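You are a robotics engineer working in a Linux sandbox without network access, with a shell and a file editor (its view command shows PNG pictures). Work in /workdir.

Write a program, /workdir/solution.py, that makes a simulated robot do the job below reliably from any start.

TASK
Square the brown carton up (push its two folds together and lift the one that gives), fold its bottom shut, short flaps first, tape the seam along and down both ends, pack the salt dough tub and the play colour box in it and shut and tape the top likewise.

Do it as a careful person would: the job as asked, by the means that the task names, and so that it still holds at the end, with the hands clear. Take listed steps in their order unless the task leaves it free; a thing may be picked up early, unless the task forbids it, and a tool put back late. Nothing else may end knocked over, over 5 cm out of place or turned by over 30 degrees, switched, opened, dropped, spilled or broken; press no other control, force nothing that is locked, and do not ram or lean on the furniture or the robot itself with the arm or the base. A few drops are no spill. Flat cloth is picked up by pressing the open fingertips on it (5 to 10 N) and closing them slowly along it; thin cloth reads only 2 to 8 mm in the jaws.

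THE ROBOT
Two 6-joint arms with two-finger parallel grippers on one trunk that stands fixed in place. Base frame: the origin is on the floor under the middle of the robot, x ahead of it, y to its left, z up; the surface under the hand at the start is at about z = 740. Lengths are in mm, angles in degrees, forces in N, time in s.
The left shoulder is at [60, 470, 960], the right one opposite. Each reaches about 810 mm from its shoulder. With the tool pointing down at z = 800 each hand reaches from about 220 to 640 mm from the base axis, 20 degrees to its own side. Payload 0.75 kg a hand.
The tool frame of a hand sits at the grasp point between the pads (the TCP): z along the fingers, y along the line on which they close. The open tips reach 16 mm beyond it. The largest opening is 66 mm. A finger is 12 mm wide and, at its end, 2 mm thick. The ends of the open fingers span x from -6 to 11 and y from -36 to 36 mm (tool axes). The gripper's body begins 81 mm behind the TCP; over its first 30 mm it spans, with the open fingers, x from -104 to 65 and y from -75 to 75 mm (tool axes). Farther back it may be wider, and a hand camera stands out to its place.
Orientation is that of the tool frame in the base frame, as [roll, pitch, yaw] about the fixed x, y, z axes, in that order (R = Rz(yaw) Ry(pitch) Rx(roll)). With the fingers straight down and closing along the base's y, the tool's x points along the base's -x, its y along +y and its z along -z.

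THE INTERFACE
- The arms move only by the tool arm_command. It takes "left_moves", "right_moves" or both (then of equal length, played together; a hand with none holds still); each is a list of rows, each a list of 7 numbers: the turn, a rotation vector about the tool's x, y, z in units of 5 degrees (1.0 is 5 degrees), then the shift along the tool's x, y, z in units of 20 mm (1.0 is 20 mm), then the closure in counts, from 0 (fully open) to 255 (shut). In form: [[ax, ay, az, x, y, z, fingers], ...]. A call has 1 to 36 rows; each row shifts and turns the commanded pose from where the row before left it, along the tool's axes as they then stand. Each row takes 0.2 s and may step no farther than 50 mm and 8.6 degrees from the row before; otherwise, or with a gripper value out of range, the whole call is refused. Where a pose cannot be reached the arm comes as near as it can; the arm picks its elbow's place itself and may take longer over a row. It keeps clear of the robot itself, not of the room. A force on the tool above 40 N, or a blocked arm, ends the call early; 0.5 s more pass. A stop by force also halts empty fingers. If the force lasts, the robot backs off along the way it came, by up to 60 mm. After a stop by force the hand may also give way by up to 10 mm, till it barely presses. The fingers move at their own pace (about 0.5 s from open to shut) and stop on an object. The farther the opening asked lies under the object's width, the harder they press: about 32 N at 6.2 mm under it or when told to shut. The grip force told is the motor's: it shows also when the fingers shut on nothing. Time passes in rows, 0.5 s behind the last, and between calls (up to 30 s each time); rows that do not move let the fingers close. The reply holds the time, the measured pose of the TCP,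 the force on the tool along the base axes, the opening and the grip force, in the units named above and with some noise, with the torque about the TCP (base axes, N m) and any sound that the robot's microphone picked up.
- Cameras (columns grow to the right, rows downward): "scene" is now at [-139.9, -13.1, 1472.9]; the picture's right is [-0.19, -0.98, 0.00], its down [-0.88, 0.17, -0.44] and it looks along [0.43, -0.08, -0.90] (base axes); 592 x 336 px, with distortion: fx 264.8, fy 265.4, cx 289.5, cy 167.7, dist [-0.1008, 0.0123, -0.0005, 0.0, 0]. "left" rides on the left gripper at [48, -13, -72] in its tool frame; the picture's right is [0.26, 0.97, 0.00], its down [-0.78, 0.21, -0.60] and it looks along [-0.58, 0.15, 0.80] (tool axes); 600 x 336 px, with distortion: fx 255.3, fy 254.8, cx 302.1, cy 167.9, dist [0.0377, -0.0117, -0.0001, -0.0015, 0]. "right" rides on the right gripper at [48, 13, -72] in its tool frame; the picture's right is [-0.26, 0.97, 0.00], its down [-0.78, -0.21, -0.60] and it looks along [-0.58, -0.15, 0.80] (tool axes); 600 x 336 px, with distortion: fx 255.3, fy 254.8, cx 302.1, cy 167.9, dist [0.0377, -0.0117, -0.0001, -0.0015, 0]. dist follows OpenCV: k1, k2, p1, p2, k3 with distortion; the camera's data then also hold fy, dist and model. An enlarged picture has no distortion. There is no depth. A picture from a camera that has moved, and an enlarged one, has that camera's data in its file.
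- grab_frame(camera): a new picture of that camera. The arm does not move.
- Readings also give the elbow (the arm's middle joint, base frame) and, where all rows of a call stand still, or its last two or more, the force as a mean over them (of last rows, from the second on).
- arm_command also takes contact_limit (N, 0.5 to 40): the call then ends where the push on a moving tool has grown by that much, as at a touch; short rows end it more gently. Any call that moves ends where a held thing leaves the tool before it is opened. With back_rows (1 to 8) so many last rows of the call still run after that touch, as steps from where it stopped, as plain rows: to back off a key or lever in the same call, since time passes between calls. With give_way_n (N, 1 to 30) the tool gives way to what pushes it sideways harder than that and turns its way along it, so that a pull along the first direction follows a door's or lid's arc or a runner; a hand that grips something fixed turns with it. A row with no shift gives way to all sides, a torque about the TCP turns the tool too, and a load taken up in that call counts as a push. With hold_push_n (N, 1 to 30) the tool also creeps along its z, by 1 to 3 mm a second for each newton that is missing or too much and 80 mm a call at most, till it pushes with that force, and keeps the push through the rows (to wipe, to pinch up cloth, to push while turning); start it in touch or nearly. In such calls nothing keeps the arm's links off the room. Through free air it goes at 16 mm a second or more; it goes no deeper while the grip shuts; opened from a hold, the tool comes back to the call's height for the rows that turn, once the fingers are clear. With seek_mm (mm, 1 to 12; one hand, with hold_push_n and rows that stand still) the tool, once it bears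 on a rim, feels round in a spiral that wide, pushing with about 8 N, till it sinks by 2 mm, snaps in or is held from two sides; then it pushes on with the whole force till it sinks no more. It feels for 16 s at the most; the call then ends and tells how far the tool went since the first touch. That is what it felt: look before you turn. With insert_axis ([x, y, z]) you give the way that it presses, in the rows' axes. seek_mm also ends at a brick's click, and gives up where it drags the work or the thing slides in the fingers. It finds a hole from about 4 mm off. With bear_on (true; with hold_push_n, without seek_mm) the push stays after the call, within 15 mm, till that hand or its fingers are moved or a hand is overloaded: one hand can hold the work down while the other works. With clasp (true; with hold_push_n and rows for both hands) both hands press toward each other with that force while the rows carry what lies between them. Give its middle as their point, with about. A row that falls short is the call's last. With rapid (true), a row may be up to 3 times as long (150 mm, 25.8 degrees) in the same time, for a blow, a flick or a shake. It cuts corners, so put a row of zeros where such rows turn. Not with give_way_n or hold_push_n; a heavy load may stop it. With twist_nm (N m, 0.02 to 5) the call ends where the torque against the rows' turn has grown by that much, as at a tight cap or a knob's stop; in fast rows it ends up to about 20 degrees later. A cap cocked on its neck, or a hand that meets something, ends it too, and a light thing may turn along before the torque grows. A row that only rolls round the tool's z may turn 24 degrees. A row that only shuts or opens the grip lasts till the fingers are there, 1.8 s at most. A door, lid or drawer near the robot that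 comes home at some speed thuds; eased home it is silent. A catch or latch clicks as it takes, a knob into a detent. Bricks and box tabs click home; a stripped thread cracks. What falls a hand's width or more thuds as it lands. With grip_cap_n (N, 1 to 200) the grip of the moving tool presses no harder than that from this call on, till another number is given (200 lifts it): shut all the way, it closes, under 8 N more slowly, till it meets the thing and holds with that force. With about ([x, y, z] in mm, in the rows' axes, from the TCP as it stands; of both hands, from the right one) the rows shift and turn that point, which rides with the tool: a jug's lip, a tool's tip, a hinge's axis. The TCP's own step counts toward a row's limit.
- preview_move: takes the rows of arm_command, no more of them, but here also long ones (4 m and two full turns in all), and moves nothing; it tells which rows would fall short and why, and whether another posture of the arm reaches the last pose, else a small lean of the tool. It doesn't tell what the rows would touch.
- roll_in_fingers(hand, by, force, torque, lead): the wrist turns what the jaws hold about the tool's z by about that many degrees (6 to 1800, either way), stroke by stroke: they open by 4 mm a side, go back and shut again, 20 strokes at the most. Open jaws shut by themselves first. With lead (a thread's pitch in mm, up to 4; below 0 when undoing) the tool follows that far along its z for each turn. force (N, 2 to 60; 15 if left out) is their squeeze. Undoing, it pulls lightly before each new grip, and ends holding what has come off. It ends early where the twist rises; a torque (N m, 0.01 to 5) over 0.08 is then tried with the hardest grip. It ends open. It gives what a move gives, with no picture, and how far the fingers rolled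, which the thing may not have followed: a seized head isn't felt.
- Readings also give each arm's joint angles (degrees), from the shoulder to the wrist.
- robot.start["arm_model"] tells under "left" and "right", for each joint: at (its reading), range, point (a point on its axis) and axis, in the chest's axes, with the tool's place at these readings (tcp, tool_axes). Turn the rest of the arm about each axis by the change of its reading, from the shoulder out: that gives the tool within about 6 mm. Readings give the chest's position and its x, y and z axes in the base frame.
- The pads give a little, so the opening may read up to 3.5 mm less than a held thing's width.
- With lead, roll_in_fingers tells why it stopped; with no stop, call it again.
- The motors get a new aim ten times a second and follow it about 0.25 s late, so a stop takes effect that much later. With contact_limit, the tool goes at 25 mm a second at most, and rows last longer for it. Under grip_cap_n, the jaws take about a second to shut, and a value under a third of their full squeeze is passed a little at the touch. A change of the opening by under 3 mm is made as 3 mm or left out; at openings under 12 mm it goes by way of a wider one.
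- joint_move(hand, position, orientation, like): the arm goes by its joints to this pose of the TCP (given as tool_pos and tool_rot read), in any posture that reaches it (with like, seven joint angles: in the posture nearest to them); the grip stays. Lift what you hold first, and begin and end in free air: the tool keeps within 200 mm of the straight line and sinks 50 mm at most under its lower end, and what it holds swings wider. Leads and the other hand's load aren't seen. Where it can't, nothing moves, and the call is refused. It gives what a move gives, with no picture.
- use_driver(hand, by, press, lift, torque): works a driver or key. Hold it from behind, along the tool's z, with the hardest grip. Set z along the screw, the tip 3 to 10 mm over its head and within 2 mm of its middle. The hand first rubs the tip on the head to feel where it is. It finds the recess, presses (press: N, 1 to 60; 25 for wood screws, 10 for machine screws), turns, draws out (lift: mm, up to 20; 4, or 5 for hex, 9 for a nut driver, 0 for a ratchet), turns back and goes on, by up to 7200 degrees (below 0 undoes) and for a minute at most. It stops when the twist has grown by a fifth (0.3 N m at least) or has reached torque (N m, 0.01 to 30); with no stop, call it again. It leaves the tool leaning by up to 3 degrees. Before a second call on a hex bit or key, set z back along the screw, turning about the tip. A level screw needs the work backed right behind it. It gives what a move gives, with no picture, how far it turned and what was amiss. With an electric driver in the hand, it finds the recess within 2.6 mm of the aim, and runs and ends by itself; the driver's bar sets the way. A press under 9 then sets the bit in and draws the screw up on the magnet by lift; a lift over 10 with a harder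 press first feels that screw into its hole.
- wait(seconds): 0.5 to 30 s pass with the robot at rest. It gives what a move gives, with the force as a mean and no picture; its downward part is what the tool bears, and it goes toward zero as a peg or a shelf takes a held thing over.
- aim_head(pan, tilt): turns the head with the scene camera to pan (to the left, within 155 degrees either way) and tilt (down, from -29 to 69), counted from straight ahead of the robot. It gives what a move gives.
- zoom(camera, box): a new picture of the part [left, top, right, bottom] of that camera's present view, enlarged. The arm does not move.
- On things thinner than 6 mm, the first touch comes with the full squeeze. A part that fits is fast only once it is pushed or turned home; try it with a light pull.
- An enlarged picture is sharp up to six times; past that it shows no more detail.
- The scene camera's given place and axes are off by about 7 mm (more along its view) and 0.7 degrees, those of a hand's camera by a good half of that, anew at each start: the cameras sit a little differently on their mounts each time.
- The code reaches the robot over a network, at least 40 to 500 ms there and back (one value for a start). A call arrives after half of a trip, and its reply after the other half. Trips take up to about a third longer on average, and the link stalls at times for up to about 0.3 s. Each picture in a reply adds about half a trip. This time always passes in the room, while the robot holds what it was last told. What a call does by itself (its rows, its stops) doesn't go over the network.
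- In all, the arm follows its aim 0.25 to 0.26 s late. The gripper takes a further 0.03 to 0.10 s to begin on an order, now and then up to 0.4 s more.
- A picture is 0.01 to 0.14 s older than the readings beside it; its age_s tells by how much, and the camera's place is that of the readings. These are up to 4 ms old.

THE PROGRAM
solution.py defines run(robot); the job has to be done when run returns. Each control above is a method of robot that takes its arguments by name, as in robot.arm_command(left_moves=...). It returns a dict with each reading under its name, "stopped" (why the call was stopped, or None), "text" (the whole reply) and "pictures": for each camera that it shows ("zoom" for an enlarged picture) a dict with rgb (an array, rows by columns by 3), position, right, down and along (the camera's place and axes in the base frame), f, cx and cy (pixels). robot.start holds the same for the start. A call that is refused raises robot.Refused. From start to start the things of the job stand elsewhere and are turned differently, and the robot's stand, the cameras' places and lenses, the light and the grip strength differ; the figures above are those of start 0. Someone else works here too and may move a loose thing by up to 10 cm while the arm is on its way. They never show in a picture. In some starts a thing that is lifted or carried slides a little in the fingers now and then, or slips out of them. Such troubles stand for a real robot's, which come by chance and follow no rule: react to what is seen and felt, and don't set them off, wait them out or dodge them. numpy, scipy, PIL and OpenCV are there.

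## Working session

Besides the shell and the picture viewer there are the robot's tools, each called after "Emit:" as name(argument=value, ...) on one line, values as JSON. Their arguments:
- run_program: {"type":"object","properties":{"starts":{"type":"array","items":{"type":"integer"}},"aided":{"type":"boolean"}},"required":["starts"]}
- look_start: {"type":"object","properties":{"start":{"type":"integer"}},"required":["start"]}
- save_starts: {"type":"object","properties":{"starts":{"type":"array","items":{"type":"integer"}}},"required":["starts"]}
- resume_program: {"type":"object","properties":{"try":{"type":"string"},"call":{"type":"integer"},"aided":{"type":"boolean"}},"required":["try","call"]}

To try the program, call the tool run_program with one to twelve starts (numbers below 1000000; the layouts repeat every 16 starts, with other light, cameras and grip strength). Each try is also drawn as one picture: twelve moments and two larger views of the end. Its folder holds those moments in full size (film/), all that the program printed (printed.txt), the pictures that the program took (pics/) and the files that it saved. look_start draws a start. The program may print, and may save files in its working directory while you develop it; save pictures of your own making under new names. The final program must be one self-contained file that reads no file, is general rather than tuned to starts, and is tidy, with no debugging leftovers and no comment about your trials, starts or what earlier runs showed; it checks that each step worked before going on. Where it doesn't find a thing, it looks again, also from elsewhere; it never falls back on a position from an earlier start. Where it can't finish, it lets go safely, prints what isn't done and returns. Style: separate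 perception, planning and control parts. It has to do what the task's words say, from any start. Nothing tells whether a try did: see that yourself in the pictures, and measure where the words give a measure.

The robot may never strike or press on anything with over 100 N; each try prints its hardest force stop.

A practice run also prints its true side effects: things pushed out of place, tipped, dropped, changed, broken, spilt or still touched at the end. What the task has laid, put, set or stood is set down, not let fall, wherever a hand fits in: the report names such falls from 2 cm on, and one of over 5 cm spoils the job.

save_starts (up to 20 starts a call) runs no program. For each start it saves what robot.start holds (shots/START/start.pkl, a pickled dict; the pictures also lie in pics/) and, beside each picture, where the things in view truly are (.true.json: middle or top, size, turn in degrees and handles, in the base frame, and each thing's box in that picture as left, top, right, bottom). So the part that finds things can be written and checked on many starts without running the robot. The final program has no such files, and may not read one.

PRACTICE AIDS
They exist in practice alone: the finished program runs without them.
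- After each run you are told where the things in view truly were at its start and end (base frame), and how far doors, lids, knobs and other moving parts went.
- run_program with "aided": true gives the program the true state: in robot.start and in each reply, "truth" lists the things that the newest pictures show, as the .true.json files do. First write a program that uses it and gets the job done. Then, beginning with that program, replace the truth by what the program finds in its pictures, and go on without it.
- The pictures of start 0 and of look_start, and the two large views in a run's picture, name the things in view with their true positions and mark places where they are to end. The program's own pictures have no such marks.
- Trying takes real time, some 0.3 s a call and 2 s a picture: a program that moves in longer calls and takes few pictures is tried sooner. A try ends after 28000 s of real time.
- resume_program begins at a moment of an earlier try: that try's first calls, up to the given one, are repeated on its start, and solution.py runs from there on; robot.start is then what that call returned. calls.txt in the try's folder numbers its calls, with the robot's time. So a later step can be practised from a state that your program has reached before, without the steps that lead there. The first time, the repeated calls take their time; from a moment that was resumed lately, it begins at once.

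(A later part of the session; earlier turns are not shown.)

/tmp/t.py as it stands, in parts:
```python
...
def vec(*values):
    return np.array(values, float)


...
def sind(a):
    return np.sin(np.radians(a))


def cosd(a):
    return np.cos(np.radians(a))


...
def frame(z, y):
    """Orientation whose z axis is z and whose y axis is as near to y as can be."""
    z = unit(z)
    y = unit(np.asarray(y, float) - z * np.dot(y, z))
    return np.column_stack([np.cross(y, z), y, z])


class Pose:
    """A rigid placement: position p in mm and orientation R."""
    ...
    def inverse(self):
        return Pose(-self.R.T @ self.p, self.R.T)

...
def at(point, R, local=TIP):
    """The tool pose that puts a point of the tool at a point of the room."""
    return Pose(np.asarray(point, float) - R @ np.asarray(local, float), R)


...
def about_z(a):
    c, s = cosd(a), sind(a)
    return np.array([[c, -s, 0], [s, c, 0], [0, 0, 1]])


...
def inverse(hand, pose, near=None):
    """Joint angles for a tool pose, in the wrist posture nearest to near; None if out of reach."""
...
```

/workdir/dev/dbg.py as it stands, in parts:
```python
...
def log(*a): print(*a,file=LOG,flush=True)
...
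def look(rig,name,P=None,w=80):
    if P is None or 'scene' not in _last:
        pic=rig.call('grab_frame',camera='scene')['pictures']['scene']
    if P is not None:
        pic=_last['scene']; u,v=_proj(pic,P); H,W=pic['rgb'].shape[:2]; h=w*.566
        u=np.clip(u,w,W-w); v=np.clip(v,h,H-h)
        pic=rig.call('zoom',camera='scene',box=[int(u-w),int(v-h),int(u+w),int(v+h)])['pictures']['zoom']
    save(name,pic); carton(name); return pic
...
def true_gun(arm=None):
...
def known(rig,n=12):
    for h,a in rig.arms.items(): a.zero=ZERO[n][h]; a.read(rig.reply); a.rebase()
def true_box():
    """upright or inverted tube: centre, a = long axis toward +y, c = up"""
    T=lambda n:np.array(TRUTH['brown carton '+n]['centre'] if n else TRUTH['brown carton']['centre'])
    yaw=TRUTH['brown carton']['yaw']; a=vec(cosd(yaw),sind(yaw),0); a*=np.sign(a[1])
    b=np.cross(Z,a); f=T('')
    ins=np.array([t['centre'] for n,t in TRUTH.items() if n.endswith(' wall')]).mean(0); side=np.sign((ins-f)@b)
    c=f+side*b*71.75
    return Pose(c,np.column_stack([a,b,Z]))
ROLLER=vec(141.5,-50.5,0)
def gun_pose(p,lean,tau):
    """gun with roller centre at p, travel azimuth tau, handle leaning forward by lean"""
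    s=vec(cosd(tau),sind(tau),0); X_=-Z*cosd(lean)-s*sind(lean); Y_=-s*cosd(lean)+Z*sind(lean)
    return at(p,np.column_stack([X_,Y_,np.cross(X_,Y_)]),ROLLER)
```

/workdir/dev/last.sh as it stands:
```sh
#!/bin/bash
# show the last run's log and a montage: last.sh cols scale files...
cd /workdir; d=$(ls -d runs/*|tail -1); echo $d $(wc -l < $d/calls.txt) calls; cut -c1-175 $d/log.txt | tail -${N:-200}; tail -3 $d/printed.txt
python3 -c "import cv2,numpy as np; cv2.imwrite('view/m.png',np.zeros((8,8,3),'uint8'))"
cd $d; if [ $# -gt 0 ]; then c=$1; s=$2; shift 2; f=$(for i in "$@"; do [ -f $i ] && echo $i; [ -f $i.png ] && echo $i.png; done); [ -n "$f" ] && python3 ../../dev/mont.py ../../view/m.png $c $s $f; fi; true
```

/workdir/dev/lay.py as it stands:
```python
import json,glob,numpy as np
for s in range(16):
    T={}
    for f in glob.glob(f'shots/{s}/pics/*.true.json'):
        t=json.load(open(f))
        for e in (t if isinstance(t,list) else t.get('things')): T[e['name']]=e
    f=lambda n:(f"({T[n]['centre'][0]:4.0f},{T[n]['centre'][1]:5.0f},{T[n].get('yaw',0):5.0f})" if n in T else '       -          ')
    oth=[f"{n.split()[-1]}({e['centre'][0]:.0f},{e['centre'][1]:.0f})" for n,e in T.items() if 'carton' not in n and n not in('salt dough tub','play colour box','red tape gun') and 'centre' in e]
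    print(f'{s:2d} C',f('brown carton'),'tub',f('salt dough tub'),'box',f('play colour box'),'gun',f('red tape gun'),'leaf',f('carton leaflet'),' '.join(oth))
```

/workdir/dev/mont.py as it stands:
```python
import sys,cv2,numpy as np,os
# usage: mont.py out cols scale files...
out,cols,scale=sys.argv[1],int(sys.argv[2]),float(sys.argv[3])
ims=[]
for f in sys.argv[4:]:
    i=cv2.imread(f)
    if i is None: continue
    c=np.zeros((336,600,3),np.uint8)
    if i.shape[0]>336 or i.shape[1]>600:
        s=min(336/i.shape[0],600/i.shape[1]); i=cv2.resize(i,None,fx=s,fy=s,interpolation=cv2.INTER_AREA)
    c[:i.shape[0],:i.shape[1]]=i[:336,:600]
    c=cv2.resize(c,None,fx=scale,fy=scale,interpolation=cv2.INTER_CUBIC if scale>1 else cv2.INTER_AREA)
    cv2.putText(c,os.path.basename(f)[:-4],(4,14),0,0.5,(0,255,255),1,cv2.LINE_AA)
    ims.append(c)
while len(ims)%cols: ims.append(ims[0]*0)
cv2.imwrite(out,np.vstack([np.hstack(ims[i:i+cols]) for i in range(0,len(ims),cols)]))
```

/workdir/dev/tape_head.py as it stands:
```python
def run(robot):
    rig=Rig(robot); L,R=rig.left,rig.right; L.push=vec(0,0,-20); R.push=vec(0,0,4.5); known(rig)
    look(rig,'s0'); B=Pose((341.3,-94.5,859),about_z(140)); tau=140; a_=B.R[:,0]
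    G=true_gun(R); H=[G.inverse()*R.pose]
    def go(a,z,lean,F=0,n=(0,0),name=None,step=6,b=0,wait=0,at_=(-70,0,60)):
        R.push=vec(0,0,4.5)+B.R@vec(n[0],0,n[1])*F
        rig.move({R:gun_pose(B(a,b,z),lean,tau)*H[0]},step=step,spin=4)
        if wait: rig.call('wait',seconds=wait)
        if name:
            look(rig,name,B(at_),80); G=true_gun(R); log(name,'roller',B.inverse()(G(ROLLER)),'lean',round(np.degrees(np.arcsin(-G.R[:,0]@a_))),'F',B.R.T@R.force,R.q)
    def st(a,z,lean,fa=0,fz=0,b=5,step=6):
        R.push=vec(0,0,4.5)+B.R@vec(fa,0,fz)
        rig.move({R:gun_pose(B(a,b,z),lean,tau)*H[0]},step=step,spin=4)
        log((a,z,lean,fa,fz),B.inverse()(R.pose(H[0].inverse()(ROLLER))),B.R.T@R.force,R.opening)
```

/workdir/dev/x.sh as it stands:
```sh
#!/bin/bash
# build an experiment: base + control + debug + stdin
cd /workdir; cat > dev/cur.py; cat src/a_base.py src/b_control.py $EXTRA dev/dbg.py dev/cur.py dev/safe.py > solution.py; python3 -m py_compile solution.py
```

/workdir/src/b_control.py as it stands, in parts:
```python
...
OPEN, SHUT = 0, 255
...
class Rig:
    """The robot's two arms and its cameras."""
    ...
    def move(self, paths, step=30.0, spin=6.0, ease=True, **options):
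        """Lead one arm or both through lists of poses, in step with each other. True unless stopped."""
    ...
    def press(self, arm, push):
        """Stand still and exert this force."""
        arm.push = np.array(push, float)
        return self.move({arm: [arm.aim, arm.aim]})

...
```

View /workdir/start0/pics/000_scene.png

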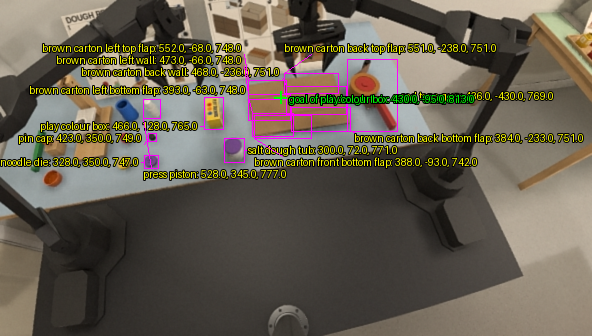

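```bash
cd /workdir; ex(){ echo "=== $1"; d=$(ls -d runs/$1*); awk '/^def (run|_run|main)/{p=1} p' $d/solution.py | sed '/^_run0/,$d' | grep -v '^$' | head -${2:-70}; }; cat dev/safe.py; ex 030; ex 032; ex 034; python3 dev/lay.py | head -20
```

```text
_run=run
def run(robot):
    import traceback
    try: _run(robot)
    except Exception as e:
        tb=traceback.extract_tb(e.__traceback__)
        log('CRASH',repr(e)[:300],[(f.name,f.lineno) for f in tb if f.filename.endswith('solution.py')][1:])
=== 030
def run(robot):
    rig=Rig(robot); L,R=rig.left,rig.right
    rig.swing(L,Pose((330,250,1000),DOWN)); rig.swing(R,Pose((330,-330,980),DOWN))
    rig.call('aim_head',pan=0,tilt=52); look(rig,'s0')
    C=true_frame(); t=np.array(TRUTH['salt dough tub']['centre'])
    p=vec(t[0],t[1],782)
    rig.move({L:at(p+70*Z,DOWN)}); rig.settle(L); rig.move({L:at(p,DOWN)},step=15); rig.grip(L,SHUT,grip_cap_n=20); rig.grip(L,SHUT); show(rig,L,'tub')
    q=vec(300,340,782)
    rig.move({L:[at(p+15*Z,DOWN),at(q+15*Z,DOWN)]}); show(rig,L,'carry'); rig.move({L:at(q,DOWN)},step=8); rig.grip(L,OPEN,grip_cap_n=200); rig.move({L:at(q+120*Z,DOWN)})
    L.closure=R.closure=SHUT
    RL=C.R@turn([-42,0,0])@DOWN; RR=C.R@turn([12,0,0])@DOWN
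    rig.move({L:[at(C(0,130,860),RL),at(C(0,115,762),RL)],R:[at(C(0,-255,860),RR),at(C(0,-255,762),RR)]})
    rig.touch(L,40); rig.touch(R,40); show(rig,L,'touch'); show(rig,R,'touch')
    zl,zr=L.point()[2],R.point()[2]
    L.push=vec(0,0,-2)
    rig.move({L:at(C(0,99,zl),RL),R:[at(C(0,-255,zr+3),RR),at(C(0,-240,zr+3),RR)]},step=8); show(rig,L,'in'); show(rig,R,'in'); look(rig,'in',C(0,-60,780),100)
    F=14
    L.push=C.R@vec(0,-F,-3); R.push=C.R@vec(0,F,0); rig.move({L:[L.aim]*2,R:[R.aim]*2}); show(rig,L,'push'); show(rig,R,'push'); look(rig,'push',C(0,-60,780),100)
    y0=C.inverse()(R.point())[1]; yl=C.inverse()(L.point())[1]
    for th in (6,10,15,22,30,45,60,75,86):
        F=np.interp(th,(6,15,30,60),(14,10,5,2.5))
        c=vec(0,-100-140*cosd(th),140*sind(th)); d=unit(vec(0,100,0)-c)
        R.push=C.R@d*F; L.push=-C.R@vec(0,d[1]*F,3)
        rig.move({R:at(C(0,y0+140*(1-cosd(th))-3.5*sind(th),zr+3+140*(sind(th)-sind(2))),RR),L:at(C(0,yl,zl),RL)},step=10); show(rig,R,f'th{th}'); look(rig,f't{th}',C(0,-60,780),100)
    R.push=L.push=np.zeros(3)
    rig.move({R:[at(C(0,-100-140*cosd(th)-10,zr+140*sind(th)),RR) for th in (75,60,45)]},step=10); look(rig,'rel',C(0,-60,780),100)
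    rig.move({R:R.aim+vec(0,-30,80),L:[L.aim+vec(0,15,10),L.aim+vec(0,40,100)]}); rig.call('wait',seconds=5); look(rig,'end',C(0,-60,780),100)
=== 032
def run(robot):
    rig=Rig(robot); L,R=rig.left,rig.right
    look(rig,'s0'); C=true_frame()
    R.push=vec(0,2.5,-1); R.rebase(); L.rebase()
    K=vec(0,6.5,7); log('contact',R.point(K),'corner',C(0,-100-140*cosd(82)-3.5,747+140*sind(82)))
    P0=R.point(K)+vec(0,140*cosd(82),-140*sind(82))
    P=lambda th:P0+vec(0,-140*cosd(th),140*sind(th))
    RR=lambda t:turn([t,0,0])@DOWN
    rig.move({R:at(P(86),RR(0),K)},step=5,spin=3); R.push=vec(0,2.5,-7); rig.move({R:at(P(93),RR(-5),K)},step=5,spin=3); show(rig,R,'lean',K); look(rig,'a',C(0,0,780),100)
    rig.move({L:[L.aim+vec(0,30,10),L.aim+vec(-60,120,200)]}); look(rig,'b',C(0,0,780),100)
    for th in (105,120,135,150,160):
        R.push=vec(0,np.interp(th,(90,130),(2.5,0)),-np.interp(th,(90,130),(7,4)))
        rig.move({R:at(P(th),RR(np.interp(th,(100,150),(-5,15))),K)},step=8,spin=3); show(rig,R,f'th{th}',K); look(rig,f't{th}',C(0,0,780),100)
    rig.call('wait',seconds=10); look(rig,'w',C(0,0,780),100)
    R.push=np.zeros(3)
    rig.move({R:[at(P(th),RR(15),K) for th in (145,130,115,100,85)]},step=10); look(rig,'rel',C(0,0,780),100)
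    rig.move({R:R.aim+vec(0,-40,60)}); look(rig,'end',C(0,0,780),100); rig.call('wait',seconds=30); look(rig,'end',C(0,0,780),100)
=== 034
def run(robot):
    rig=Rig(robot); L,R=rig.left,rig.right
    look(rig,'s0'); C=true_frame()
    R.push=vec(0,1.5,-6); R.rebase(); L.rebase()
    RL=turn([-40,0,0])@DOWN
    P=lambda th:C(0,-25-140*cosd(th),747+140*sind(th))
    rig.move({L:[at(vec(350,200,960),RL),at(P(105)+20*Z,RL)]}); rig.touch(L,40); show(rig,L,'touch')
    dz=L.point()[2]-P(105)[2]
    rig.press(L,(0,1.5,-6)); R.push=np.zeros(3); rig.move({R:[R.aim+vec(0,-20,10),R.aim+vec(0,-150,60)]}); look(rig,'a',C(0,0,780),100)
    for hold in (5,30,60):
        for th in (120,135,141):
            L.push=vec(0,0,-np.interp(th,(110,140),(6,4)))
            rig.move({L:at(P(th)+dz*Z,RL)},step=8,spin=3); look(rig,f't{th}',C(0,0,780),100)
        show(rig,L,f'th{th}')
        for _ in range(max(1,hold//30)): rig.call('wait',seconds=min(hold,30))
        look(rig,'w',C(0,0,780),100)
        L.push=np.zeros(3)
        rig.move({L:[at(P(th)+(dz+(141-th)*.15)*Z,RL) for th in (130,115,100)]+[at(P(90)+30*Z,RL)]},step=10); look(rig,f'rel{hold}',C(0,0,780),100)
        rig.call('wait',seconds=20); look(rig,'end',C(0,0,780),100); C=true_frame()
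        th=TRUTH['brown carton left wall']['now']
        rig.move({L:at(P(th)+dz*Z,RL)},step=8); rig.press(L,(0,2.5,-9))
        rig.move({L:at(P(105)+dz*Z,RL)},step=8)
    L.push=np.zeros(3); rig.move({L:[at(P(90)+(dz+3)*Z,RL),at(P(90)+60*Z,RL)]},step=10); look(rig,'end',C(0,0,780),100)
 0 C ( 472,  -96,  -92) tub ( 300,   72,  142) box ( 466,  128, -179) gun ( 436, -430,    5) leaf        -           die(328,350) cap(423,350) piston(528,345)
 1 C ( 351, -128, -100) tub ( 336,   49,  167) box ( 486,  142,  160) gun        -           leaf ( 599, -149,  -92) cap(373,300) die(278,300) piston(478,295)
 2 C        -           tub ( 374,  152, -129) box ( 578,  174,   20) gun        -           leaf        -           dish(378,740) pin(493,745) block(493,745) lever(506,825) stand(536,615) die(388,490)
 3 C        -           tub ( 433,   96,  100) box ( 479,  200,   19) gun        -           leaf        -           pin(443,695) block(443,695) dish(328,690) lever(456,775) stand(485,565) die(338,440)
 4 C ( 405,   51,  -97) tub ( 414,  315,  116) box ( 372,  217,   -7) gun        -           leaf ( 625,  -40, -101) cap(373,450) die(278,450) piston(478,445)
 5 C ( 506, -174,  -85) tub ( 336,   -3,  124) box ( 523,  153,  -84) gun ( 487, -513,   -3) leaf        -           die(328,300) cap(423,300) piston(528,295)
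 6 C ( 364,   16,  -81) tub ( 613,  196,   31) box ( 430,  217,   10) gun        -           leaf        -           die(378,350) cap(473,350) die(388,440) piston(578,345)
 7 C        -           tub ( 358,  201,  104) box ( 471,  241,  -55) gun ( 527, -363,   17) leaf ( 729,   11,  -78) die(378,450)
 8 C ( 482,  -61,  -67) tub ( 392,  213,  165) box ( 493,  262,   35) gun ( 517, -432,   -4) leaf        -           die(378,350) cap(473,350) die(388,440)
 9 C        -           tub ( 347,  111,  157) box ( 456,   36, -143) gun        -           leaf ( 645, -233,  -90) cap(373,250) die(278,250) piston(478,245) knob(383,340) die(288,340)
10 C ( 365,  -69, -111) tub ( 327,  167,  158) box ( 461,  174,   99) gun        -           leaf        -           piston(478,395) cap(373,400) die(278,400) barrel(488,485)
11 C ( 403, -195,  -90) tub ( 414,   79,   88) box ( 519,  -40, -175) gun ( 442, -571,   10) leaf        -           die(328,250) cap(423,250) piston(528,245)
12 C ( 403,    5,  -90) tub ( 442,  196,   13) box ( 466,  296,  -91) gun ( 442, -371,   10) leaf        -           cap(423,450) piston(528,445) die(328,450)
13 C        -           tub ( 321,   33,  117) box ( 523,   30,   80) gun        -           leaf        -           pin(443,645) block(443,645) dish(328,640) lever(456,725) stand(486,515)
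14 C        -           tub ( 338,   45, -177) box ( 340,  219,  -21) gun ( 469, -436,   -1) leaf        -           die(328,350) cap(423,350) piston(528,345) die(338,440)
15 C        -           tub ( 492,   74,  126) box ( 373,  150, -126) gun ( 473, -427,   20) leaf        -           die(378,350) cap(473,350) piston(578,345) die(388,440)
```

```bash
cd /workdir; ex(){ echo "=== $1"; d=$(ls -d runs/$1*); awk '/^def (run)/{p=1} p' $d/solution.py | sed '/^_run=run/,$d' | grep -v '^$' | tail -n +${2:-1}; }; ex 045; ex 051; ex 054; ex 060; ex 062 14; cat dev/views_run.py
```

```text
=== 045
def run(robot):
    rig=Rig(robot); L,R=rig.left,rig.right; known(rig)
    look(rig,'s0'); C=true_frame()
    c=C(0,0,813.5)
    R.closure=OPEN
    rig.move({L:L.aim+vec(0,200,40),R:R.aim+vec(0,-20,60)})
    def tool(pitch):
        z=about_z(25)@X; Rg=frame(z,Z)
        if Rg[1,0]>0: Rg=frame(z,-Z)
        return C.R@about_y(pitch)@Rg
    g=at(C(-87,-15,885),tool(18)); z=g.R[:,2]
    rig.swing(R,g-z*60+90*Z)
    rig.move({R:g-z*50}); rig.settle(R)
    rig.move({R:g},step=10); show(rig,R,'in')
    rig.grip(R,SHUT); rig.grip(R,SHUT); show(rig,R,'grip')
    g0=at(C(-87,-15,885),tool(0))
    edge=C(119,0,740)
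    K=Pose(c,C.R@np.column_stack([Y,-Z,-X])); H=K.inverse()*g0
    path=[g0.turned(C.R@vec(0,a,0),edge)+vec(-np.interp(a,(0,20,50,90),(0,40,150,235)),-a*.9,3+a*.1) for a in (15,30,50,70,90)]
    rig.move({R:path},step=12,spin=4); look(rig,'e',c+40*Z,110)
    W=Pose((355,-70,859),about_z(125))
    rig.move({R:W*H+12*Z},step=12,spin=4); rig.settle(R); show(rig,R,'over'); look(rig,'f',W.p,110)
    rig.move({R:W*H},step=4); show(rig,R,'down'); look(rig,'g',W.p,110)
    rig.grip(R,150); rig.move({R:R.aim-R.aim.R[:,2]*80}); look(rig,'h',W.p,110)
    B=true_box(); log(B.p,B.R[:,0]); c=B.p+40*Z
    L.closure=R.closure=SHUT
    def pose(a,ang,r=50):
        s=1 if a is L else -1
        t=np.interp(ang,(0,90,135),(45,25,15))
        z=B.R@vec(-s*sind(t),0,-cosd(t))
        p=B(s*(100-r*sind(ang)+3.5*cosd(ang)),0,45+r*cosd(ang)+3.5*sind(ang))
        return at(p,frame(z,B.R[:,0]))
    for a in (L,R): log(inverse(a.hand,pose(a,0)),inverse(a.hand,pose(a,90)))
    rig.move({a:pose(a,-25)+90*Z for a in (L,R)}); rig.move({a:pose(a,-15) for a in (L,R)}); rig.settle(L,R); look(rig,'i',c,100)
    def fold(a0,a1):
        n=max(1,int(abs(a1-a0)/10)); rig.move({a:[pose(a,x) for x in np.linspace(a0,a1,n+1)[1:]] for a in (L,R)},step=10)
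    fold(-15,150); show(rig,L,'150'); show(rig,R,'150'); look(rig,'j',c,100)
    rig.call('wait',seconds=5)
    fold(150,60); rig.move({a:a.aim+80*Z for a in (L,R)}); look(rig,'k',c,100)
=== 051
def run(robot):
    rig=Rig(robot); L,R=rig.left,rig.right; known(rig)
    look(rig,'s0'); B=true_box(); c=B.p+40*Z
    L.closure=R.closure=SHUT
    def pose(a,ang,r=45,t=None):
        s=1 if a is L else -1
        if t is None: t=np.interp(ang,(0,90,125),(45,25,20))
        z=B.R@vec(-s*sind(t),0,-cosd(t))
        p=B(s*(100-r*sind(ang)-5*-cosd(ang)),0,45+r*cosd(ang)+3.5*sind(ang))
        return at(p,frame(z,B.R[:,0]))
    def force(a,ang,F):
        s=1 if a is L else -1
        a.push=B.R@vec(-s*cosd(ang),0,-sind(ang))*F
    rig.move({a:pose(a,60) for a in (L,R)})
    for a in (L,R): force(a,125,4)
    rig.move({a:[pose(a,x) for x in (90,110,125)] for a in (L,R)},step=10); look(rig,'a',c,100)
    for a in (L,R):
        force(a,150,8); rig.move({a:pose(a,150,38,3)},step=5,spin=4); show(rig,a,'150'); look(rig,'a',c,100)
        force(a,125,4); rig.move({a:pose(a,125)},step=10)
    L.push=R.push=vec(0,0,0)
    rig.move({a:[pose(a,80),pose(a,80)+85*Z] for a in (L,R)}); look(rig,'a',c,100)
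    B=true_box(); B=Pose(B.p,about_z(146)); a_,b_=B.R[:,0],B.R[:,1]
    def ori(a,out,along=0):
        s=-1 if a is L else 1
        z=unit(-Z-s*b_*np.tan(np.radians(out))-a_*np.tan(np.radians(along)))
        return frame(z,-b_)
    def pose(a,ang,r=56,out=None,along=None,da=0):
        if along is None: along=22 if a is L else 0
        s=-1 if a is L else 1; off=5.5
        p=B(da,s*(70-r*sind(ang)+off*cosd(ang)),49+r*cosd(ang)+off*sind(ang))
        return at(p,ori(a,np.interp(ang,(0,60),(5,27)) if out is None else out,along))
    rig.move({a:pose(a,-30)+45*Z for a in (L,R)}); rig.move({a:pose(a,-25) for a in (L,R)}); rig.settle(L,R)
    for x,r in ((-10,56),(5,56),(20,56),(35,54),(50,51),(62,48),(72,46)):
        for a in (L,R):
            s=-1 if a is L else 1
            a.push=B.R@vec(0,-s*cosd(x),-sind(x))*8*max(0,min(x,7+.38*x))/r
        rig.move({a:pose(a,x,r) for a in (L,R)},step=8)
        if x in (20,50,72): show(rig,L,x); show(rig,R,x); look(rig,f'x{x}',c,100)
    R.push=vec(0,0,-8); L.push=vec(0,0,-6)
    rig.move({R:pose(R,90,44,45,0,-35),L:pose(L,86,46,0,30,35)},step=8,spin=4); show(rig,L,'90'); show(rig,R,'90'); look(rig,'d',c,100)
    for k in (1,2,3):
        L.closure=255-60*k; rig.move({L:L.aim+b_*23/3})
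    show(rig,L,'open'); look(rig,'e',c,100)
    L.push=vec(0,0,-14); rig.move({L:at(B(35,0,54),L.aim.R)}); show(rig,L,'hold')
    R.push=vec(0,0,0); rig.move({R:R.aim+40*Z+b_*30}); look(rig,'f',c,100); show(rig,L,'hold')
=== 054
def run(robot):
    rig=Rig(robot); L,R=rig.left,rig.right; L.push=vec(0,0,-14); known(rig)
    look(rig,'s0'); B=true_box(); c=B.p+40*Z; G=true_gun(); G0=TRUTH['red tape gun']['yaw']; tau=np.degrees(np.arctan2(B.R[1,0],B.R[0,0])); log(B.p,tau)
    Rg=G.R@about_z(168)@DOWN; p=G(-50,-18,0)
    rig.move({R:R.aim+vec(0,-120,60)})
    T=at(p+170*Z,Rg); rig.move({R:Pose(T.p,about_z(70)@DOWN)}); rig.move({R:T},spin=8); log(R.q)
    rig.grip(R,70)
    rig.move({R:at(p,Rg)}); rig.settle(R); show(rig,R,'at')
    rig.grip(R,SHUT); rig.grip(R,SHUT); show(rig,R,'gripped')
    piv=G(153,-18,-29)
    R.push=vec(0,0,2.5)
    rig.move({R:[at(piv+G.R@turn([0,a,0])@vec(-203,0,29),Rg) for a in (20,40,55)]},step=20)
    R.push=vec(0,0,4.5)
    rig.move({R:R.aim+70*Z}); look(rig,'up',G(50,0,150),110); gunlog(R)
    T=R.aim(TIP); goal=vec(400,-300,1050)
    total=tau-258-G0; log(R.q,total)
    rig.move({R:[at(T+(goal-T)*s,about_z(total*s)@Rg) for s in np.linspace(0,1,12)[1:]]},spin=8); log(R.q)
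    look(rig,'yaw',goal-100*Z,110); G=gunlog(R); H=G.inverse()*R.pose
    rig.move({R:gun_pose(B(-170,0,40),0,tau)*H},spin=5); log(R.q)
    look(rig,'v',B(-130,0,60),100); G=gunlog(R); H=G.inverse()*R.pose
    rig.move({R:gun_pose(B(-135,0,-5),0,tau)*H},spin=5); rig.settle(R); log(R.q)
    look(rig,'w',B(-130,0,60),100); G=gunlog(R); log(B.inverse()(G(ROLLER)))
=== 060
def run(robot):
    rig=Rig(robot); L,R=rig.left,rig.right; L.push=vec(0,0,-14); R.push=vec(0,0,4.5); known(rig)
    look(rig,'s0'); B=Pose((344.5,-92.5,859),about_z(138)); tau=138; a_=B.R[:,0]
    G=true_gun(R); H=[G.inverse()*R.pose]
    def go(a,z,lean,F=0,n=(0,0),name=None,step=6,b=0,wait=0,at_=(-70,0,60)):
        R.push=vec(0,0,4.5)+B.R@vec(n[0],0,n[1])*F
        rig.move({R:gun_pose(B(a,b,z),lean,tau)*H[0]},step=step,spin=4)
        if wait: rig.call('wait',seconds=wait)
        if name:
            look(rig,name,B(at_),80); G=true_gun(R); log(name,'roller',B.inverse()(G(ROLLER)),'lean',round(np.degrees(np.arcsin(-G.R[:,0]@a_))),'F',B.R.T@R.force,R.q)
    L.push=vec(0,0,0); rig.move({L:L.aim+70*Z}); L.closure=OPEN; look(rig,'l0',B(0,0,60),80)
    B=true_box(); log(B.p,B.R[:,0]); a_=B.R[:,0]; RL=frame(-Z*cosd(30)-a_*sind(30),-B.R[:,1])
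    rig.move({L:at(B(45,0,110),RL)}); rig.settle(L)
    for z,F in ((88,1),(75,7),(62,13),(54,20)):
        L.push=vec(0,0,-F); rig.move({L:at(B(45,0,z),RL)},step=6)
    show(rig,L,'hold'); look(rig,'l1',B(0,0,60),80); log(true_box().p)
=== 062
    st(-115.5,-5,-35,12,(1,0))
    for z in (10,25,40): st(-115.5,z,-35,12,(1,0))
    st(-115,52,-25,12,(1,0))
    st(-112,60,-10,12,(.7,-.7)); st(-103,64,5,14,(0,-1))
    for a in (-85,-65,-45,-25): st(a,64,10,14,(0,-1))
    look(rig,'c',B(-70,0,60),80)
    L.push=vec(0,0,0); rig.move({L:L.aim+60*Z+a_*30}); rig.move({L:L.aim+vec(0,150,0)}); 
    for a in (-5,15,35): st(a,64,25,14,(0,-1))
    look(rig,'d',B(0,0,60),80)
    for a in (55,75,95): st(a,64,25,14,(0,-1))
    look(rig,'e',B(0,0,60),80)
    for a in (125,155): st(a,70,25,0,(0,-1))
    look(rig,'f',B(50,0,60),80)
    for l in (10,-5,-20,-35): st(155,70,l,0,(0,-1))
    look(rig,'g',B(50,0,60),80)
    st(160,120,-35); look(rig,'h',B(50,0,60),80)
VIEWS=np.array([[58,36,53,-15,72,104],[82,14,98,-47,54,130],[82,27,110,-108,77,-96],[80,2,123,-72,74,-7],[53,31,50,-18,98,13],[21,-12,127,55,46,-30],[25,7,133,115,46,-23],[33,7,125,98,25,-59]],float)
def run(robot):
    import pickle
    rig=Rig(robot); L,R=rig.left,rig.right
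    park={L:Pose((300,400,1020),DOWN),R:Pose((300,-400,1020),DOWN)}
    for a in (L,R): rig.swing(a,park[a])
    rig.call('aim_head',pan=0,tilt=52)
    out=[]
    r=rig.call('grab_frame',camera='scene'); out.append(('full',None,r['pictures']['scene'],r.get('truth')))
    for box in ([190,60,400,179],[190,140,400,259],[60,80,270,199],[320,90,530,209]):
        r=rig.call('zoom',camera='scene',box=box); out.append(('scene',None,r['pictures']['zoom'],r.get('truth')))
    for a in (L,R):
        m=vec(-1,1,1,-1,1,-1) if a is L else 1
        for q in VIEWS:
            rig.swing(a,forward(a.hand,q*m)[0])
            r=rig.call('grab_frame',camera=a.hand); out.append((a.hand,(a.pose.p,a.pose.R,a.q),r['pictures'][a.hand],r.get('truth')))
        rig.swing(a,park[a])
    pickle.dump(out,open('views.pkl','wb'))
    for i,o in enumerate(out): save(f'v{i:02d}',o[2])
    log({k:v for k,v in out[-1][2].items() if k!='rgb'},rig.reply['clock'])
```

```bash
cd /workdir; for r in 058 062 063; do d=$(ls -d runs/$r*); echo == $d; cut -c1-150 $d/log.txt | grep -v '^   T' | tail -32; done; awk '/^def (run)/{p=1} p' runs/063*/solution.py | sed '/^_run=run/,$d' | tail -n +14;  awk '/^def (run)/{p=1} p' runs/058*/solution.py | sed '/^_run=run/,$d' | tail -n +10
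```

```text
== runs/058_start12
a roller [-116.3  -10.4    1.9] lean -24 F [-11.8  -9.   -4. ] [ 10.7  11.4  98.2  59.   53.6 -53.4]
   ! arm_command heard: rip
b roller [-116.5   -6.5   10. ] lean -46 F [ -4.   -1.6 -11.6] [  1.4  29.5  85.5  69.7  73.  -49.5]
c roller [-145.5   -8.2   85.2] lean -32 F [-1.4 -1.6 -9.9] [  3.9  13.8  82.6  55.7  67.3 -40.3]
d roller [-51.1  -6.9  63.4] lean -37 F [-6.7 -8.2  0.3] [ 12.8   6.   99.2  57.6  56.4 -40.2]
e roller [-60.3  -6.1  61. ] lean 20 F [-2.4  5.9  1. ] [ 62.   -6.8 103.2 -42.2  44.8  29.1]
   ! arm_command heard: snap
f roller [-58.4  -7.9 101.9] lean 0 F [ 2.8  8.3 -9.5] [41.5 -9.7 96.7  1.2 42.9 -3.2]
== runs/062_start12
(-115.5, 10, -35, 12) [-105.1   -0.5   13.4] [ -3.9   0.3 -10. ]
(-115.5, 25, -35, 12) [-103.7    0.1   29.5] [ -4.5  -0.5 -10.7]
(-115.5, 40, -35, 12) [-103.7    1.    44.7] [ -5.8   0.1 -11.3]
(-115, 52, -25, 12) [-96.3  -2.5  63.7] [-10.   -9.3  -1.2]
   ! arm_command heard: rip
(-112, 60, -10, 12) [-100.7    4.6   59.6] [-7.6 -9.1 -0.3]
(-103, 64, 5, 14) [-109.6   13.6   50.6] [ -4.  -10.7  -0.4]
(-85, 64, 10, 14) [-101.3   10.9   57.1] [-4.8 -9.7  1.2]
(-65, 64, 10, 14) [-89.9  12.6  56.8] [-5.9 -7.6  0.9]
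(-45, 64, 10, 14) [-72.3  11.6  59.8] [-5.4 -2.   1.2]
   ! arm_command heard: rip
(-25, 64, 10, 14) [-34.2   5.5  62.3] [-3.3  6.5 -1.1]
   ! arm_command heard: rip
(-5, 64, 25, 14) [-14.4   5.4  62. ] [-4.3  5.8 -3.1]
   ! arm_command heard: rip
(15, 64, 25, 14) [ 4.3  6.2 61.9] [-5.3  6.1 -1.8]
   ! arm_command heard: rip
(35, 64, 25, 14) [24.5  5.1 62. ] [-6.4  7.  -2.2]
   ! arm_command heard: rip
(55, 64, 25, 14) [43.7  4.3 62.2] [-7.   5.4 -1.8]
   ! arm_command heard: rip
(75, 64, 25, 14) [63.1  4.3 62.3] [-5.8  5.3 -0.2]
   ! arm_command heard: rip
(95, 64, 25, 14) [83.4  4.1 62.3] [-6.8  5.6 -2.4]
(125, 70, 25, 0) [123.2   0.5  75.9] [-8.3  7.8 -7.1]
(155, 70, 25, 0) [152.6   1.7  75.6] [-10.3   6.9  -8.8]
(155, 70, 10, 0) [152.5   1.3  74.9] [ 7.9 -8.4  0. ]
(155, 70, -5, 0) [150.9   0.   74.8] [  6.8 -10.4  -0.4]
(155, 70, -20, 0) [149.1   0.1  74.7] [  2.6 -10.2  -0.7]
(155, 70, -35, 0) [149.5   0.3  75.7] [ 1.3 -0.8  1.2]
   ! arm_command heard: snap
(160, 120, -35) [155.1   1.9 124. ] [ -1.3  -1.2 -10.2]
== runs/063_start12
[290.7 113.  996.7] [-51.4   3.6 100.2 -14.1  61.1  43.8]
    T=at(B(100,0,45),about_z(-90)@DOWN@about_y(-20),cam+al*260); log(T.p,inverse('left',T))
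    rig.move({L:T})
    save('c',rig.call('zoom',camera='left',box=[150,80,450,250])['pictures']['zoom'])

            look(rig,name,B(at_),80); G=true_gun(R); log(name,'roller',B.inverse()(G(ROLLER)),'lean',round(np.degrees(np.arcsin(-G.R[:,0]@a_))),'F',B.R.T@R.force,R.q)
    L.push=vec(0,0,-20); rig.move({L:L.aim})
    go(-130,0,-30)
    go(-115.5,0,-30,12,(1,0),'a',wait=2)
    go(-115.5,0,-55,12,(1,0),wait=2)
    go(-115.5,25,-55,12,(1,0),'b')
    go(-135,80,-35,0,name='c')
    go(-85,80,-35)
    go(-85,64,-35,18,(0,-1),wait=2)
    go(-55,64,-35,18,(0,-1),'d')
    go(-85,64,0,18,(0,-1),wait=2)
    go(-60,64,20,18,(0,-1),'e')
    go(-60,90,0,0,(0,-1),'f')
```

```bash
cd /workdir
(cat dev/tape_head.py | sed 's/L.push=vec(0,0,-20); R.push=vec(0,0,4.5)/R.push=vec(0,0,-3)/'; cat <<'EOF'
    def gl(n='t'): 
        look(rig,n,B(60,0,40),80); G=true_gun(R); Lg=G.inverse()*R.pose; log('     roller',B.inverse()(G(ROLLER)),'toolz',Lg.R[:,2]*100,'Zg',B.R.T@G.R[:,2]*100,'lean',round(np.degrees(np.arcsin(-G.R[:,0]@a_))))
    st(88,61,40,4,-10); st(96,61,50,4,-10)
    L.closure=SHUT; u=vec(cosd(110),sind(110),0); RL=frame(-Z*cosd(42)-u*sind(42),-np.cross(Z,u))
    rig.move({L:[at(B(-40,-120,120),RL),at(B(-55,-5,100),RL),at(B(-55,-5,52),RL)]}); rig.press(L,(0,0,-22)); gl('a')
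    st(110,61,50,6,-10); gl(); st(122,58,50,6,-5); gl(); st(122,45,50,4,-4); gl('b'); st(115.5,40,50,-10,-4); gl()
    st(115.5,20,50,-11,-4); gl(); st(115.5,-5,50,-11,-4); gl('c'); log(R.q)
    for l in (40,30,20): st(115.5,-5,l,-8,-2); gl()
    st(125,-5,20); st(145,-5,20); st(165,-5,20); gl('d'); st(165,90,10)
    L.push=vec(0,0,0); rig.move({L:L.aim+50*Z}); rig.move({L:L.aim+vec(0,200,0)})
    rig.move({R:R.aim+vec(150,-250,0)})
    look(rig,'e',B(60,0,30),55)
EOF
) | dev/x.sh
```

```text
(no output)
```

Emit:
resume_program(try="062_start12", call=218, aided=true)

```text
start 12: the program ran to its end; ended at 444 s after 33 calls; force stops 0; side effects: parcel gun is still touched; picture: runs/067_start12/film.png
truly, at the start (base frame, mm): brown carton middle [403.0, 5.0, 742.0], turned -90.0 degrees; salt dough tub middle [442.0, 196.0, 771.0], turned 13.0 degrees; brown carton inside top [361.0, 5.0, 813.0], turned -90.0 degrees; play colour box middle [466.0, 296.0, 765.0], turned -91.0 degrees; brown carton back bottom flap middle [319.0, -135.0, 751.0], turned to 0.0 degrees (shut 90.0, open 0.0); brown carton back wall middle [403.0, -135.0, 751.0], turned to 178.0 degrees (shut 90.0, open 0.0); brown carton front bottom flap middle [319.0, 5.0, 742.0], turned to 0.0 degrees (shut 90.0, open 0.0); brown carton left bottom flap middle [323.0, 35.0, 748.0], turned to 0.0 degrees (shut 90.0, open 0.0); brown carton back top flap middle [487.0, -135.0, 751.0], turned to 0.0 degrees (shut 90.0, open 0.0); brown carton left wall middle [403.0, 35.0, 748.0], turned to 2.0 degrees (shut 90.0, open 0.0); brown carton front top flap middle [487.0, 5.0, 742.0], turned to 0.0 degrees (shut 90.0, open 0.0); brown carton left top flap middle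 [483.0, 35.0, 748.0], turned to 0.0 degrees (shut 90.0, open 0.0); pin cap middle [423.0, 450.0, 749.0], turned 90.0 degrees; press piston middle [528.0, 445.0, 777.0], turned 90.0 degrees; noodle die middle [328.0, 450.0, 747.0], turned 90.0 degrees; red tape gun middle [442.0, -371.0, 769.0], turned 10.0 degrees
truly, at the end (base frame, mm): brown carton middle [295.0, -144.0, 859.0], turned -41.0 degrees; salt dough tub middle [301.0, 340.0, 771.0], turned 13.0 degrees; brown carton inside top [341.0, -90.0, 901.0], turned -41.0 degrees; play colour box middle [466.0, 296.0, 765.0], turned -91.0 degrees; red tape gun middle [386.0, -265.0, 1084.0], turned -35.0 degrees; brown carton back bottom flap middle [366.0, -63.0, 907.0], turned to 90.1 degrees (shut 90.0, open 0.0); brown carton back wall middle [390.0, -36.0, 859.0], turned to 90.8 degrees (shut 90.0, open 0.0); brown carton left bottom flap middle [292.0, -47.0, 902.0], turned to 91.4 degrees (shut 90.0, open 0.0); brown carton left wall middle [265.0, -24.0, 859.0], turned to 89.2 degrees (shut 90.0, open 0.0); brown carton front bottom flap middle [318.0, -117.0, 907.0], turned to 90.4 degrees (shut 90.0, open 0.0); brown carton right bottom flap middle [392.0, -133.0, 902.0], turned to 91.2 degrees (shut 90.0, open 0.0); brown carton back top flap middle [389.0, -37.0, 775.0], turned to 1.0 degrees (shut 90.0, open 0.0); brown carton left top flap middle [265.0, -24.0, 779.0], turned to -0.0 degrees (shut 90.0, open 0.0); brown carton right wall middle [419.0, -156.0, 859.0], turned to 89.2 degrees (shut 90.0, open 0.0); brown carton front top flap middle [295.0, -144.0, 775.0], turned to 0.1 degrees (shut 90.0, open 0.0); carton leaflet middle [767.0, -65.0, 873.0], turned -90.0 degrees
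truly, parts that move: brown carton back bottom flap turns from 90 (shut) to 0 (open) degrees: 0 at the start, 0 to 90.3 on the way, 90.1 at the end; brown carton back wall turns from 90 (shut) to 0 (open) degrees: 178 at the start, 90.8 to 178 on the way, 90.8 at the end; brown carton front bottom flap turns from 90 (shut) to 0 (open) degrees: 0 at the start, 0 to 90.5 on the way, 90.4 at the end; brown carton left bottom flap turns from 90 (shut) to 0 (open) degrees: 0 at the start, 0 to 91.8 on the way, 91.4 at the end; brown carton back top flap turns from 90 (shut) to 0 (open) degrees: 0 at the start, -0.4 to 1 on the way, 1 at the end; brown carton left wall turns from 90 (shut) to 0 (open) degrees: 2 at the start, 2 to 89.2 on the way, 89.2 at the end; brown carton front top flap turns from 90 (shut) to 0 (open) degrees: 0 at the start, 0 to 1.6 on the way, 0.1 at the end; brown carton left top flap turns from 90 (shut) to 0 (open) degrees: 0 at the start, 0 to 0 on the way, -0 at the end
```

```bash
cd /workdir; dev/last.sh 2 0.9 b c d e | grep -v '^   T'
```

```text
runs/067_start12 251 calls
(88, 61, 40, 4, -10) [85.9  5.3 58.7] [-7.9  6.4  2.2] 22.1
   ! arm_command heard: rip
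(96, 61, 50, 4, -10) [92.2  6.  56.8] [-9.   5.8  0.4] 22.1
     roller [89.3  6.4 61.2] toolz [ 65.2  -3.5 -75.7] Zg [  2.1 100.    0. ] lean 53
(110, 61, 50, 6, -10) [119.4  14.1  42.7] [-10.3   7.1  -5.4] 21.6
     roller [124.7  16.1  38.9] toolz [ 64.8   1.7 -76.1] Zg [ 0.5 99.9  3.5] lean 48
(122, 58, 50, 6, -5) [131.5  12.2  44.3] [-11.9   7.2  -5.9] 21.8
     roller [135.7  13.7  40.2] toolz [ 64.8   0.9 -76.2] Zg [  1.6 100.    1.7] lean 47
(122, 45, 50, 4, -4) [132.3  11.7  33.1] [ 1.8 -0.  -1. ] 21.8
     roller [135.7  13.7  29.2] toolz [ 64.8   1.1 -76.1] Zg [  1.6 100.    1.7] lean 47
   ! arm_command heard: snap
(115.5, 40, 50, -10, -4) [97.4  4.3 26.1] [ 15.5 -10.4  -3.7] 23.5
     roller [118.3  -0.   10.7] toolz [ 66.8  11.7 -73.5] Zg [  2.6 100.    1.7] lean 41
(115.5, 20, 50, -11, -4) [97.8  3.8  9.2] [ 7.  -1.   1.7] 23.5
     roller [118.7  -0.7  -6.7] toolz [ 66.5  12.4 -73.7] Zg [  2.6 100.    1.7] lean 40
(115.5, -5, 50, -11, -4) [100.8   2.  -10.5] [ 8.9 -1.   2.7] 23.3
     roller [120.   -1.7 -25.6] toolz [ 66.4  10.3 -74.1] Zg [  3.1 100.   -0. ] lean 41
[ 98.   29.6  80.6 -67.3  76.8  51. ]
(115.5, -5, 40, -8, -2) [110.2   4.6  -9.9] [14.4 -8.  -1.8] 23.0
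     roller [133.2   2.9 -21.5] toolz [ 65.3  10.  -75.1] Zg [  3.1 100.   -0. ] lean 31
(115.5, -5, 30, -8, -2) [117.5   2.8  -5.6] [14.4 -7.7  1.8] 23.0
     roller [141.4   3.  -12.2] toolz [ 64.7  10.9 -75.5] Zg [  1.5 100.   -0. ] lean 20
(115.5, -5, 20, -8, -2) [125.9   3.8  -2.5] [17.1 -6.9  1.3] 23.3
     roller [151.1   5.1  -5.4] toolz [ 63.7   7.9 -76.7] Zg [  2.6 100.   -0. ] lean 11
(125, -5, 20, 0, 0) [128.8   4.2  -4.9] [-3.7  6.  -3.5] 23.3
(145, -5, 20, 0, 0) [139.3   5.   -9.5] [-7.2  7.5 -5.9] 22.1
(165, -5, 20, 0, 0) [159.    5.4  -9.7] [-8.6  8.1 -5.9] 22.1
     roller [172.4   6.5 -13.7] toolz [ 64.8   5.3 -76. ] Zg [ 3.5 99.9  1.7] lean 15
(165, 90, 10, 0, 0) [157.5   4.5  84.4] [ 1.  -1.1 -9.9] 22.1
```

View /workdir/view/m.png

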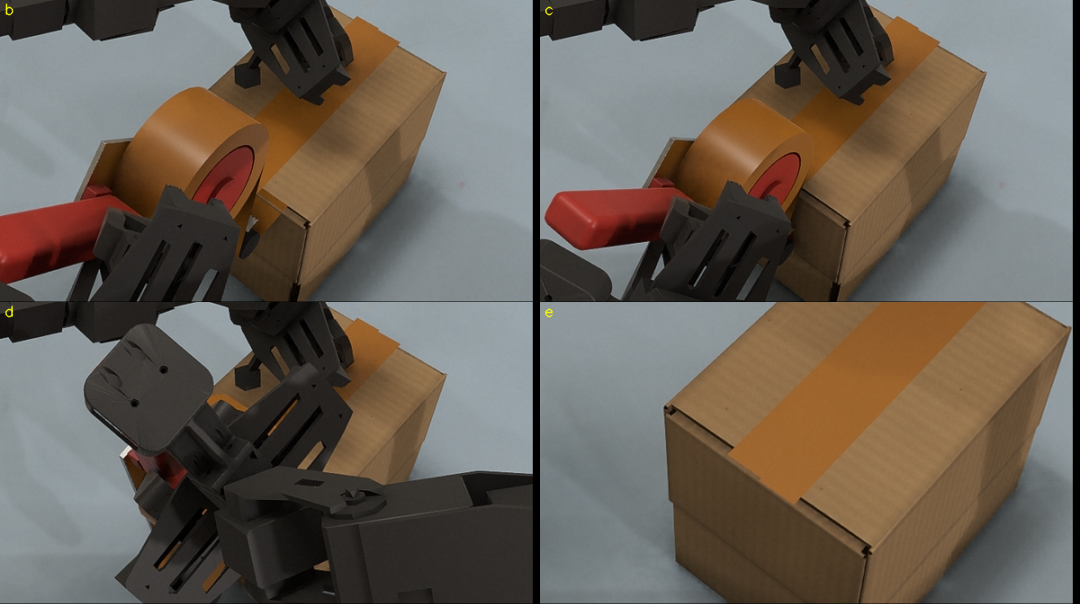

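```bash
cd /workdir; sed -n '219,232p' runs/067*/calls.txt | cut -c1-110
cat > dev/tape2.py <<'EOF'
def run(robot):
    rig=Rig(robot); L,R=rig.left,rig.right; R.push=vec(0,0,-3); L.push=vec(0,0,-22); known(rig)
    look(rig,'s0'); B=Pose((342,-91,859),about_z(139.5)); tau=139.5; a_=B.R[:,0]
    G=true_gun(R); H=[G.inverse()*R.pose]
    def st(a,z,lean,fa=0,fz=0,b=0,step=6):
        R.push=vec(0,0,4.5)+B.R@vec(fa,0,fz)
        rig.move({R:gun_pose(B(a,b,z),lean,tau)*H[0]},step=step,spin=4)
        log((a,z,lean,fa,fz),B.inverse()(R.pose(H[0].inverse()(ROLLER))),B.R.T@R.force,R.opening)
        return 'snap' in rig.reply['text']
    def gl(n='t',p=(100,0,50),w=55): 
        look(rig,n,B(p),w); G=true_gun(R); Lg=G.inverse()*R.pose; log('     roller',B.inverse()(G(ROLLER)),'toolz',Lg.R[:,2]*100,'lean',round(np.degrees(np.arcsin(-G.R[:,0]@a_))),'box',B.inverse()(true_box().p))
EOF
(cat dev/tape2.py; cat <<'EOF'
    for a in (95,110,130,150,170):
        if st(a,68,50,4,0): break
    gl('a')
    for l in (30,10,-10,-20,-30,-40,-50,-60):
        if st(170,68,l,4,0): break
        if l in(10,-30): gl(f'l{l}')
    gl('b')
    st(170,110,0);rig.move({R:R.aim+vec(150,-250,50)}); look(rig,'e',B(100,0,50),55)
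EOF
) | dev/x.sh
```

```text
219 406.3 s grab_frame
220 408.5 s arm_command
221 410.6 s arm_command
222 414.2 s arm_command
223 415.2 s arm_command
224 415.2 s zoom
225 416.5 s arm_command
226 416.5 s zoom
227 417.8 s arm_command
228 417.9 s zoom
229 419.1 s arm_command
230 419.2 s zoom
231 420.2 s arm_command
232 420.3 s zoom
```

Emit:
resume_program(try="067_start12", call=224, aided=true)

```text
start 12: the program ran to its end; ended at 437 s after 15 calls; force stops 0; side effects: parcel gun on the floor; parcel front bottom is still touched; picture: runs/068_start12/film.png
truly, at the start (base frame, mm): brown carton middle [403.0, 5.0, 742.0], turned -90.0 degrees; salt dough tub middle [442.0, 196.0, 771.0], turned 13.0 degrees; brown carton inside top [361.0, 5.0, 813.0], turned -90.0 degrees; play colour box middle [466.0, 296.0, 765.0], turned -91.0 degrees; brown carton back bottom flap middle [319.0, -135.0, 751.0], turned to 0.0 degrees (shut 90.0, open 0.0); brown carton back wall middle [403.0, -135.0, 751.0], turned to 178.0 degrees (shut 90.0, open 0.0); brown carton front bottom flap middle [319.0, 5.0, 742.0], turned to 0.0 degrees (shut 90.0, open 0.0); brown carton left bottom flap middle [323.0, 35.0, 748.0], turned to 0.0 degrees (shut 90.0, open 0.0); brown carton back top flap middle [487.0, -135.0, 751.0], turned to 0.0 degrees (shut 90.0, open 0.0); brown carton left wall middle [403.0, 35.0, 748.0], turned to 2.0 degrees (shut 90.0, open 0.0); brown carton front top flap middle [487.0, 5.0, 742.0], turned to 0.0 degrees (shut 90.0, open 0.0); brown carton left top flap middle [483.0, 35.0, 748.0], turned to 0.0 degrees (shut 90.0, open 0.0); pin cap middle [423.0, 450.0, 749.0], turned 90.0 degrees; press piston middle [528.0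, 445.0, 777.0], turned 90.0 degrees; noodle die middle [328.0, 450.0, 747.0], turned 90.0 degrees; red tape gun middle [442.0, -371.0, 769.0], turned 10.0 degrees
truly, at the end (base frame, mm): brown carton middle [295.0, -146.0, 859.0], turned -41.0 degrees; salt dough tub middle [301.0, 340.0, 771.0], turned 13.0 degrees; brown carton inside top [341.0, -92.0, 901.0], turned -41.0 degrees; play colour box middle [466.0, 296.0, 765.0], turned -91.0 degrees; brown carton back bottom flap middle [366.0, -65.0, 907.0], turned to 90.1 degrees (shut 90.0, open 0.0); brown carton front bottom flap middle [318.0, -119.0, 907.0], turned to 90.5 degrees (shut 90.0, open 0.0); brown carton back wall middle [390.0, -38.0, 859.0], turned to 90.8 degrees (shut 90.0, open 0.0); brown carton left bottom flap middle [292.0, -49.0, 902.0], turned to 92.3 degrees (shut 90.0, open 0.0); brown carton left wall middle [265.0, -26.0, 859.0], turned to 89.2 degrees (shut 90.0, open 0.0); brown carton back top flap middle [389.0, -39.0, 775.0], turned to 0.8 degrees (shut 90.0, open 0.0); brown carton front top flap middle [295.0, -146.0, 775.0], turned to 0.4 degrees (shut 90.0, open 0.0); brown carton left top flap middle [265.0, -26.0, 779.0], turned to -0.0 degrees (shut 90.0, open 0.0); carton leaflet middle [767.0, -65.0, 873.0], turned -90.0 degrees
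truly, parts that move: brown carton back bottom flap turns from 90 (shut) to 0 (open) degrees: 0 at the start, 0 to 90.3 on the way, 90.1 at the end; brown carton back wall turns from 90 (shut) to 0 (open) degrees: 178 at the start, 90.8 to 178 on the way, 90.8 at the end; brown carton front bottom flap turns from 90 (shut) to 0 (open) degrees: 0 at the start, 0 to 90.5 on the way, 90.5 at the end; brown carton left bottom flap turns from 90 (shut) to 0 (open) degrees: 0 at the start, 0 to 92.3 on the way, 92.3 at the end; brown carton back top flap turns from 90 (shut) to 0 (open) degrees: 0 at the start, -0.3 to 0.8 on the way, 0.8 at the end; brown carton left wall turns from 90 (shut) to 0 (open) degrees: 2 at the start, 2 to 89.2 on the way, 89.2 at the end; brown carton front top flap turns from 90 (shut) to 0 (open) degrees: 0 at the start, 0 to 1.5 on the way, 0.4 at the end; brown carton left top flap turns from 90 (shut) to 0 (open) degrees: 0 at the start, 0 to 0 on the way, -0 at the end
```

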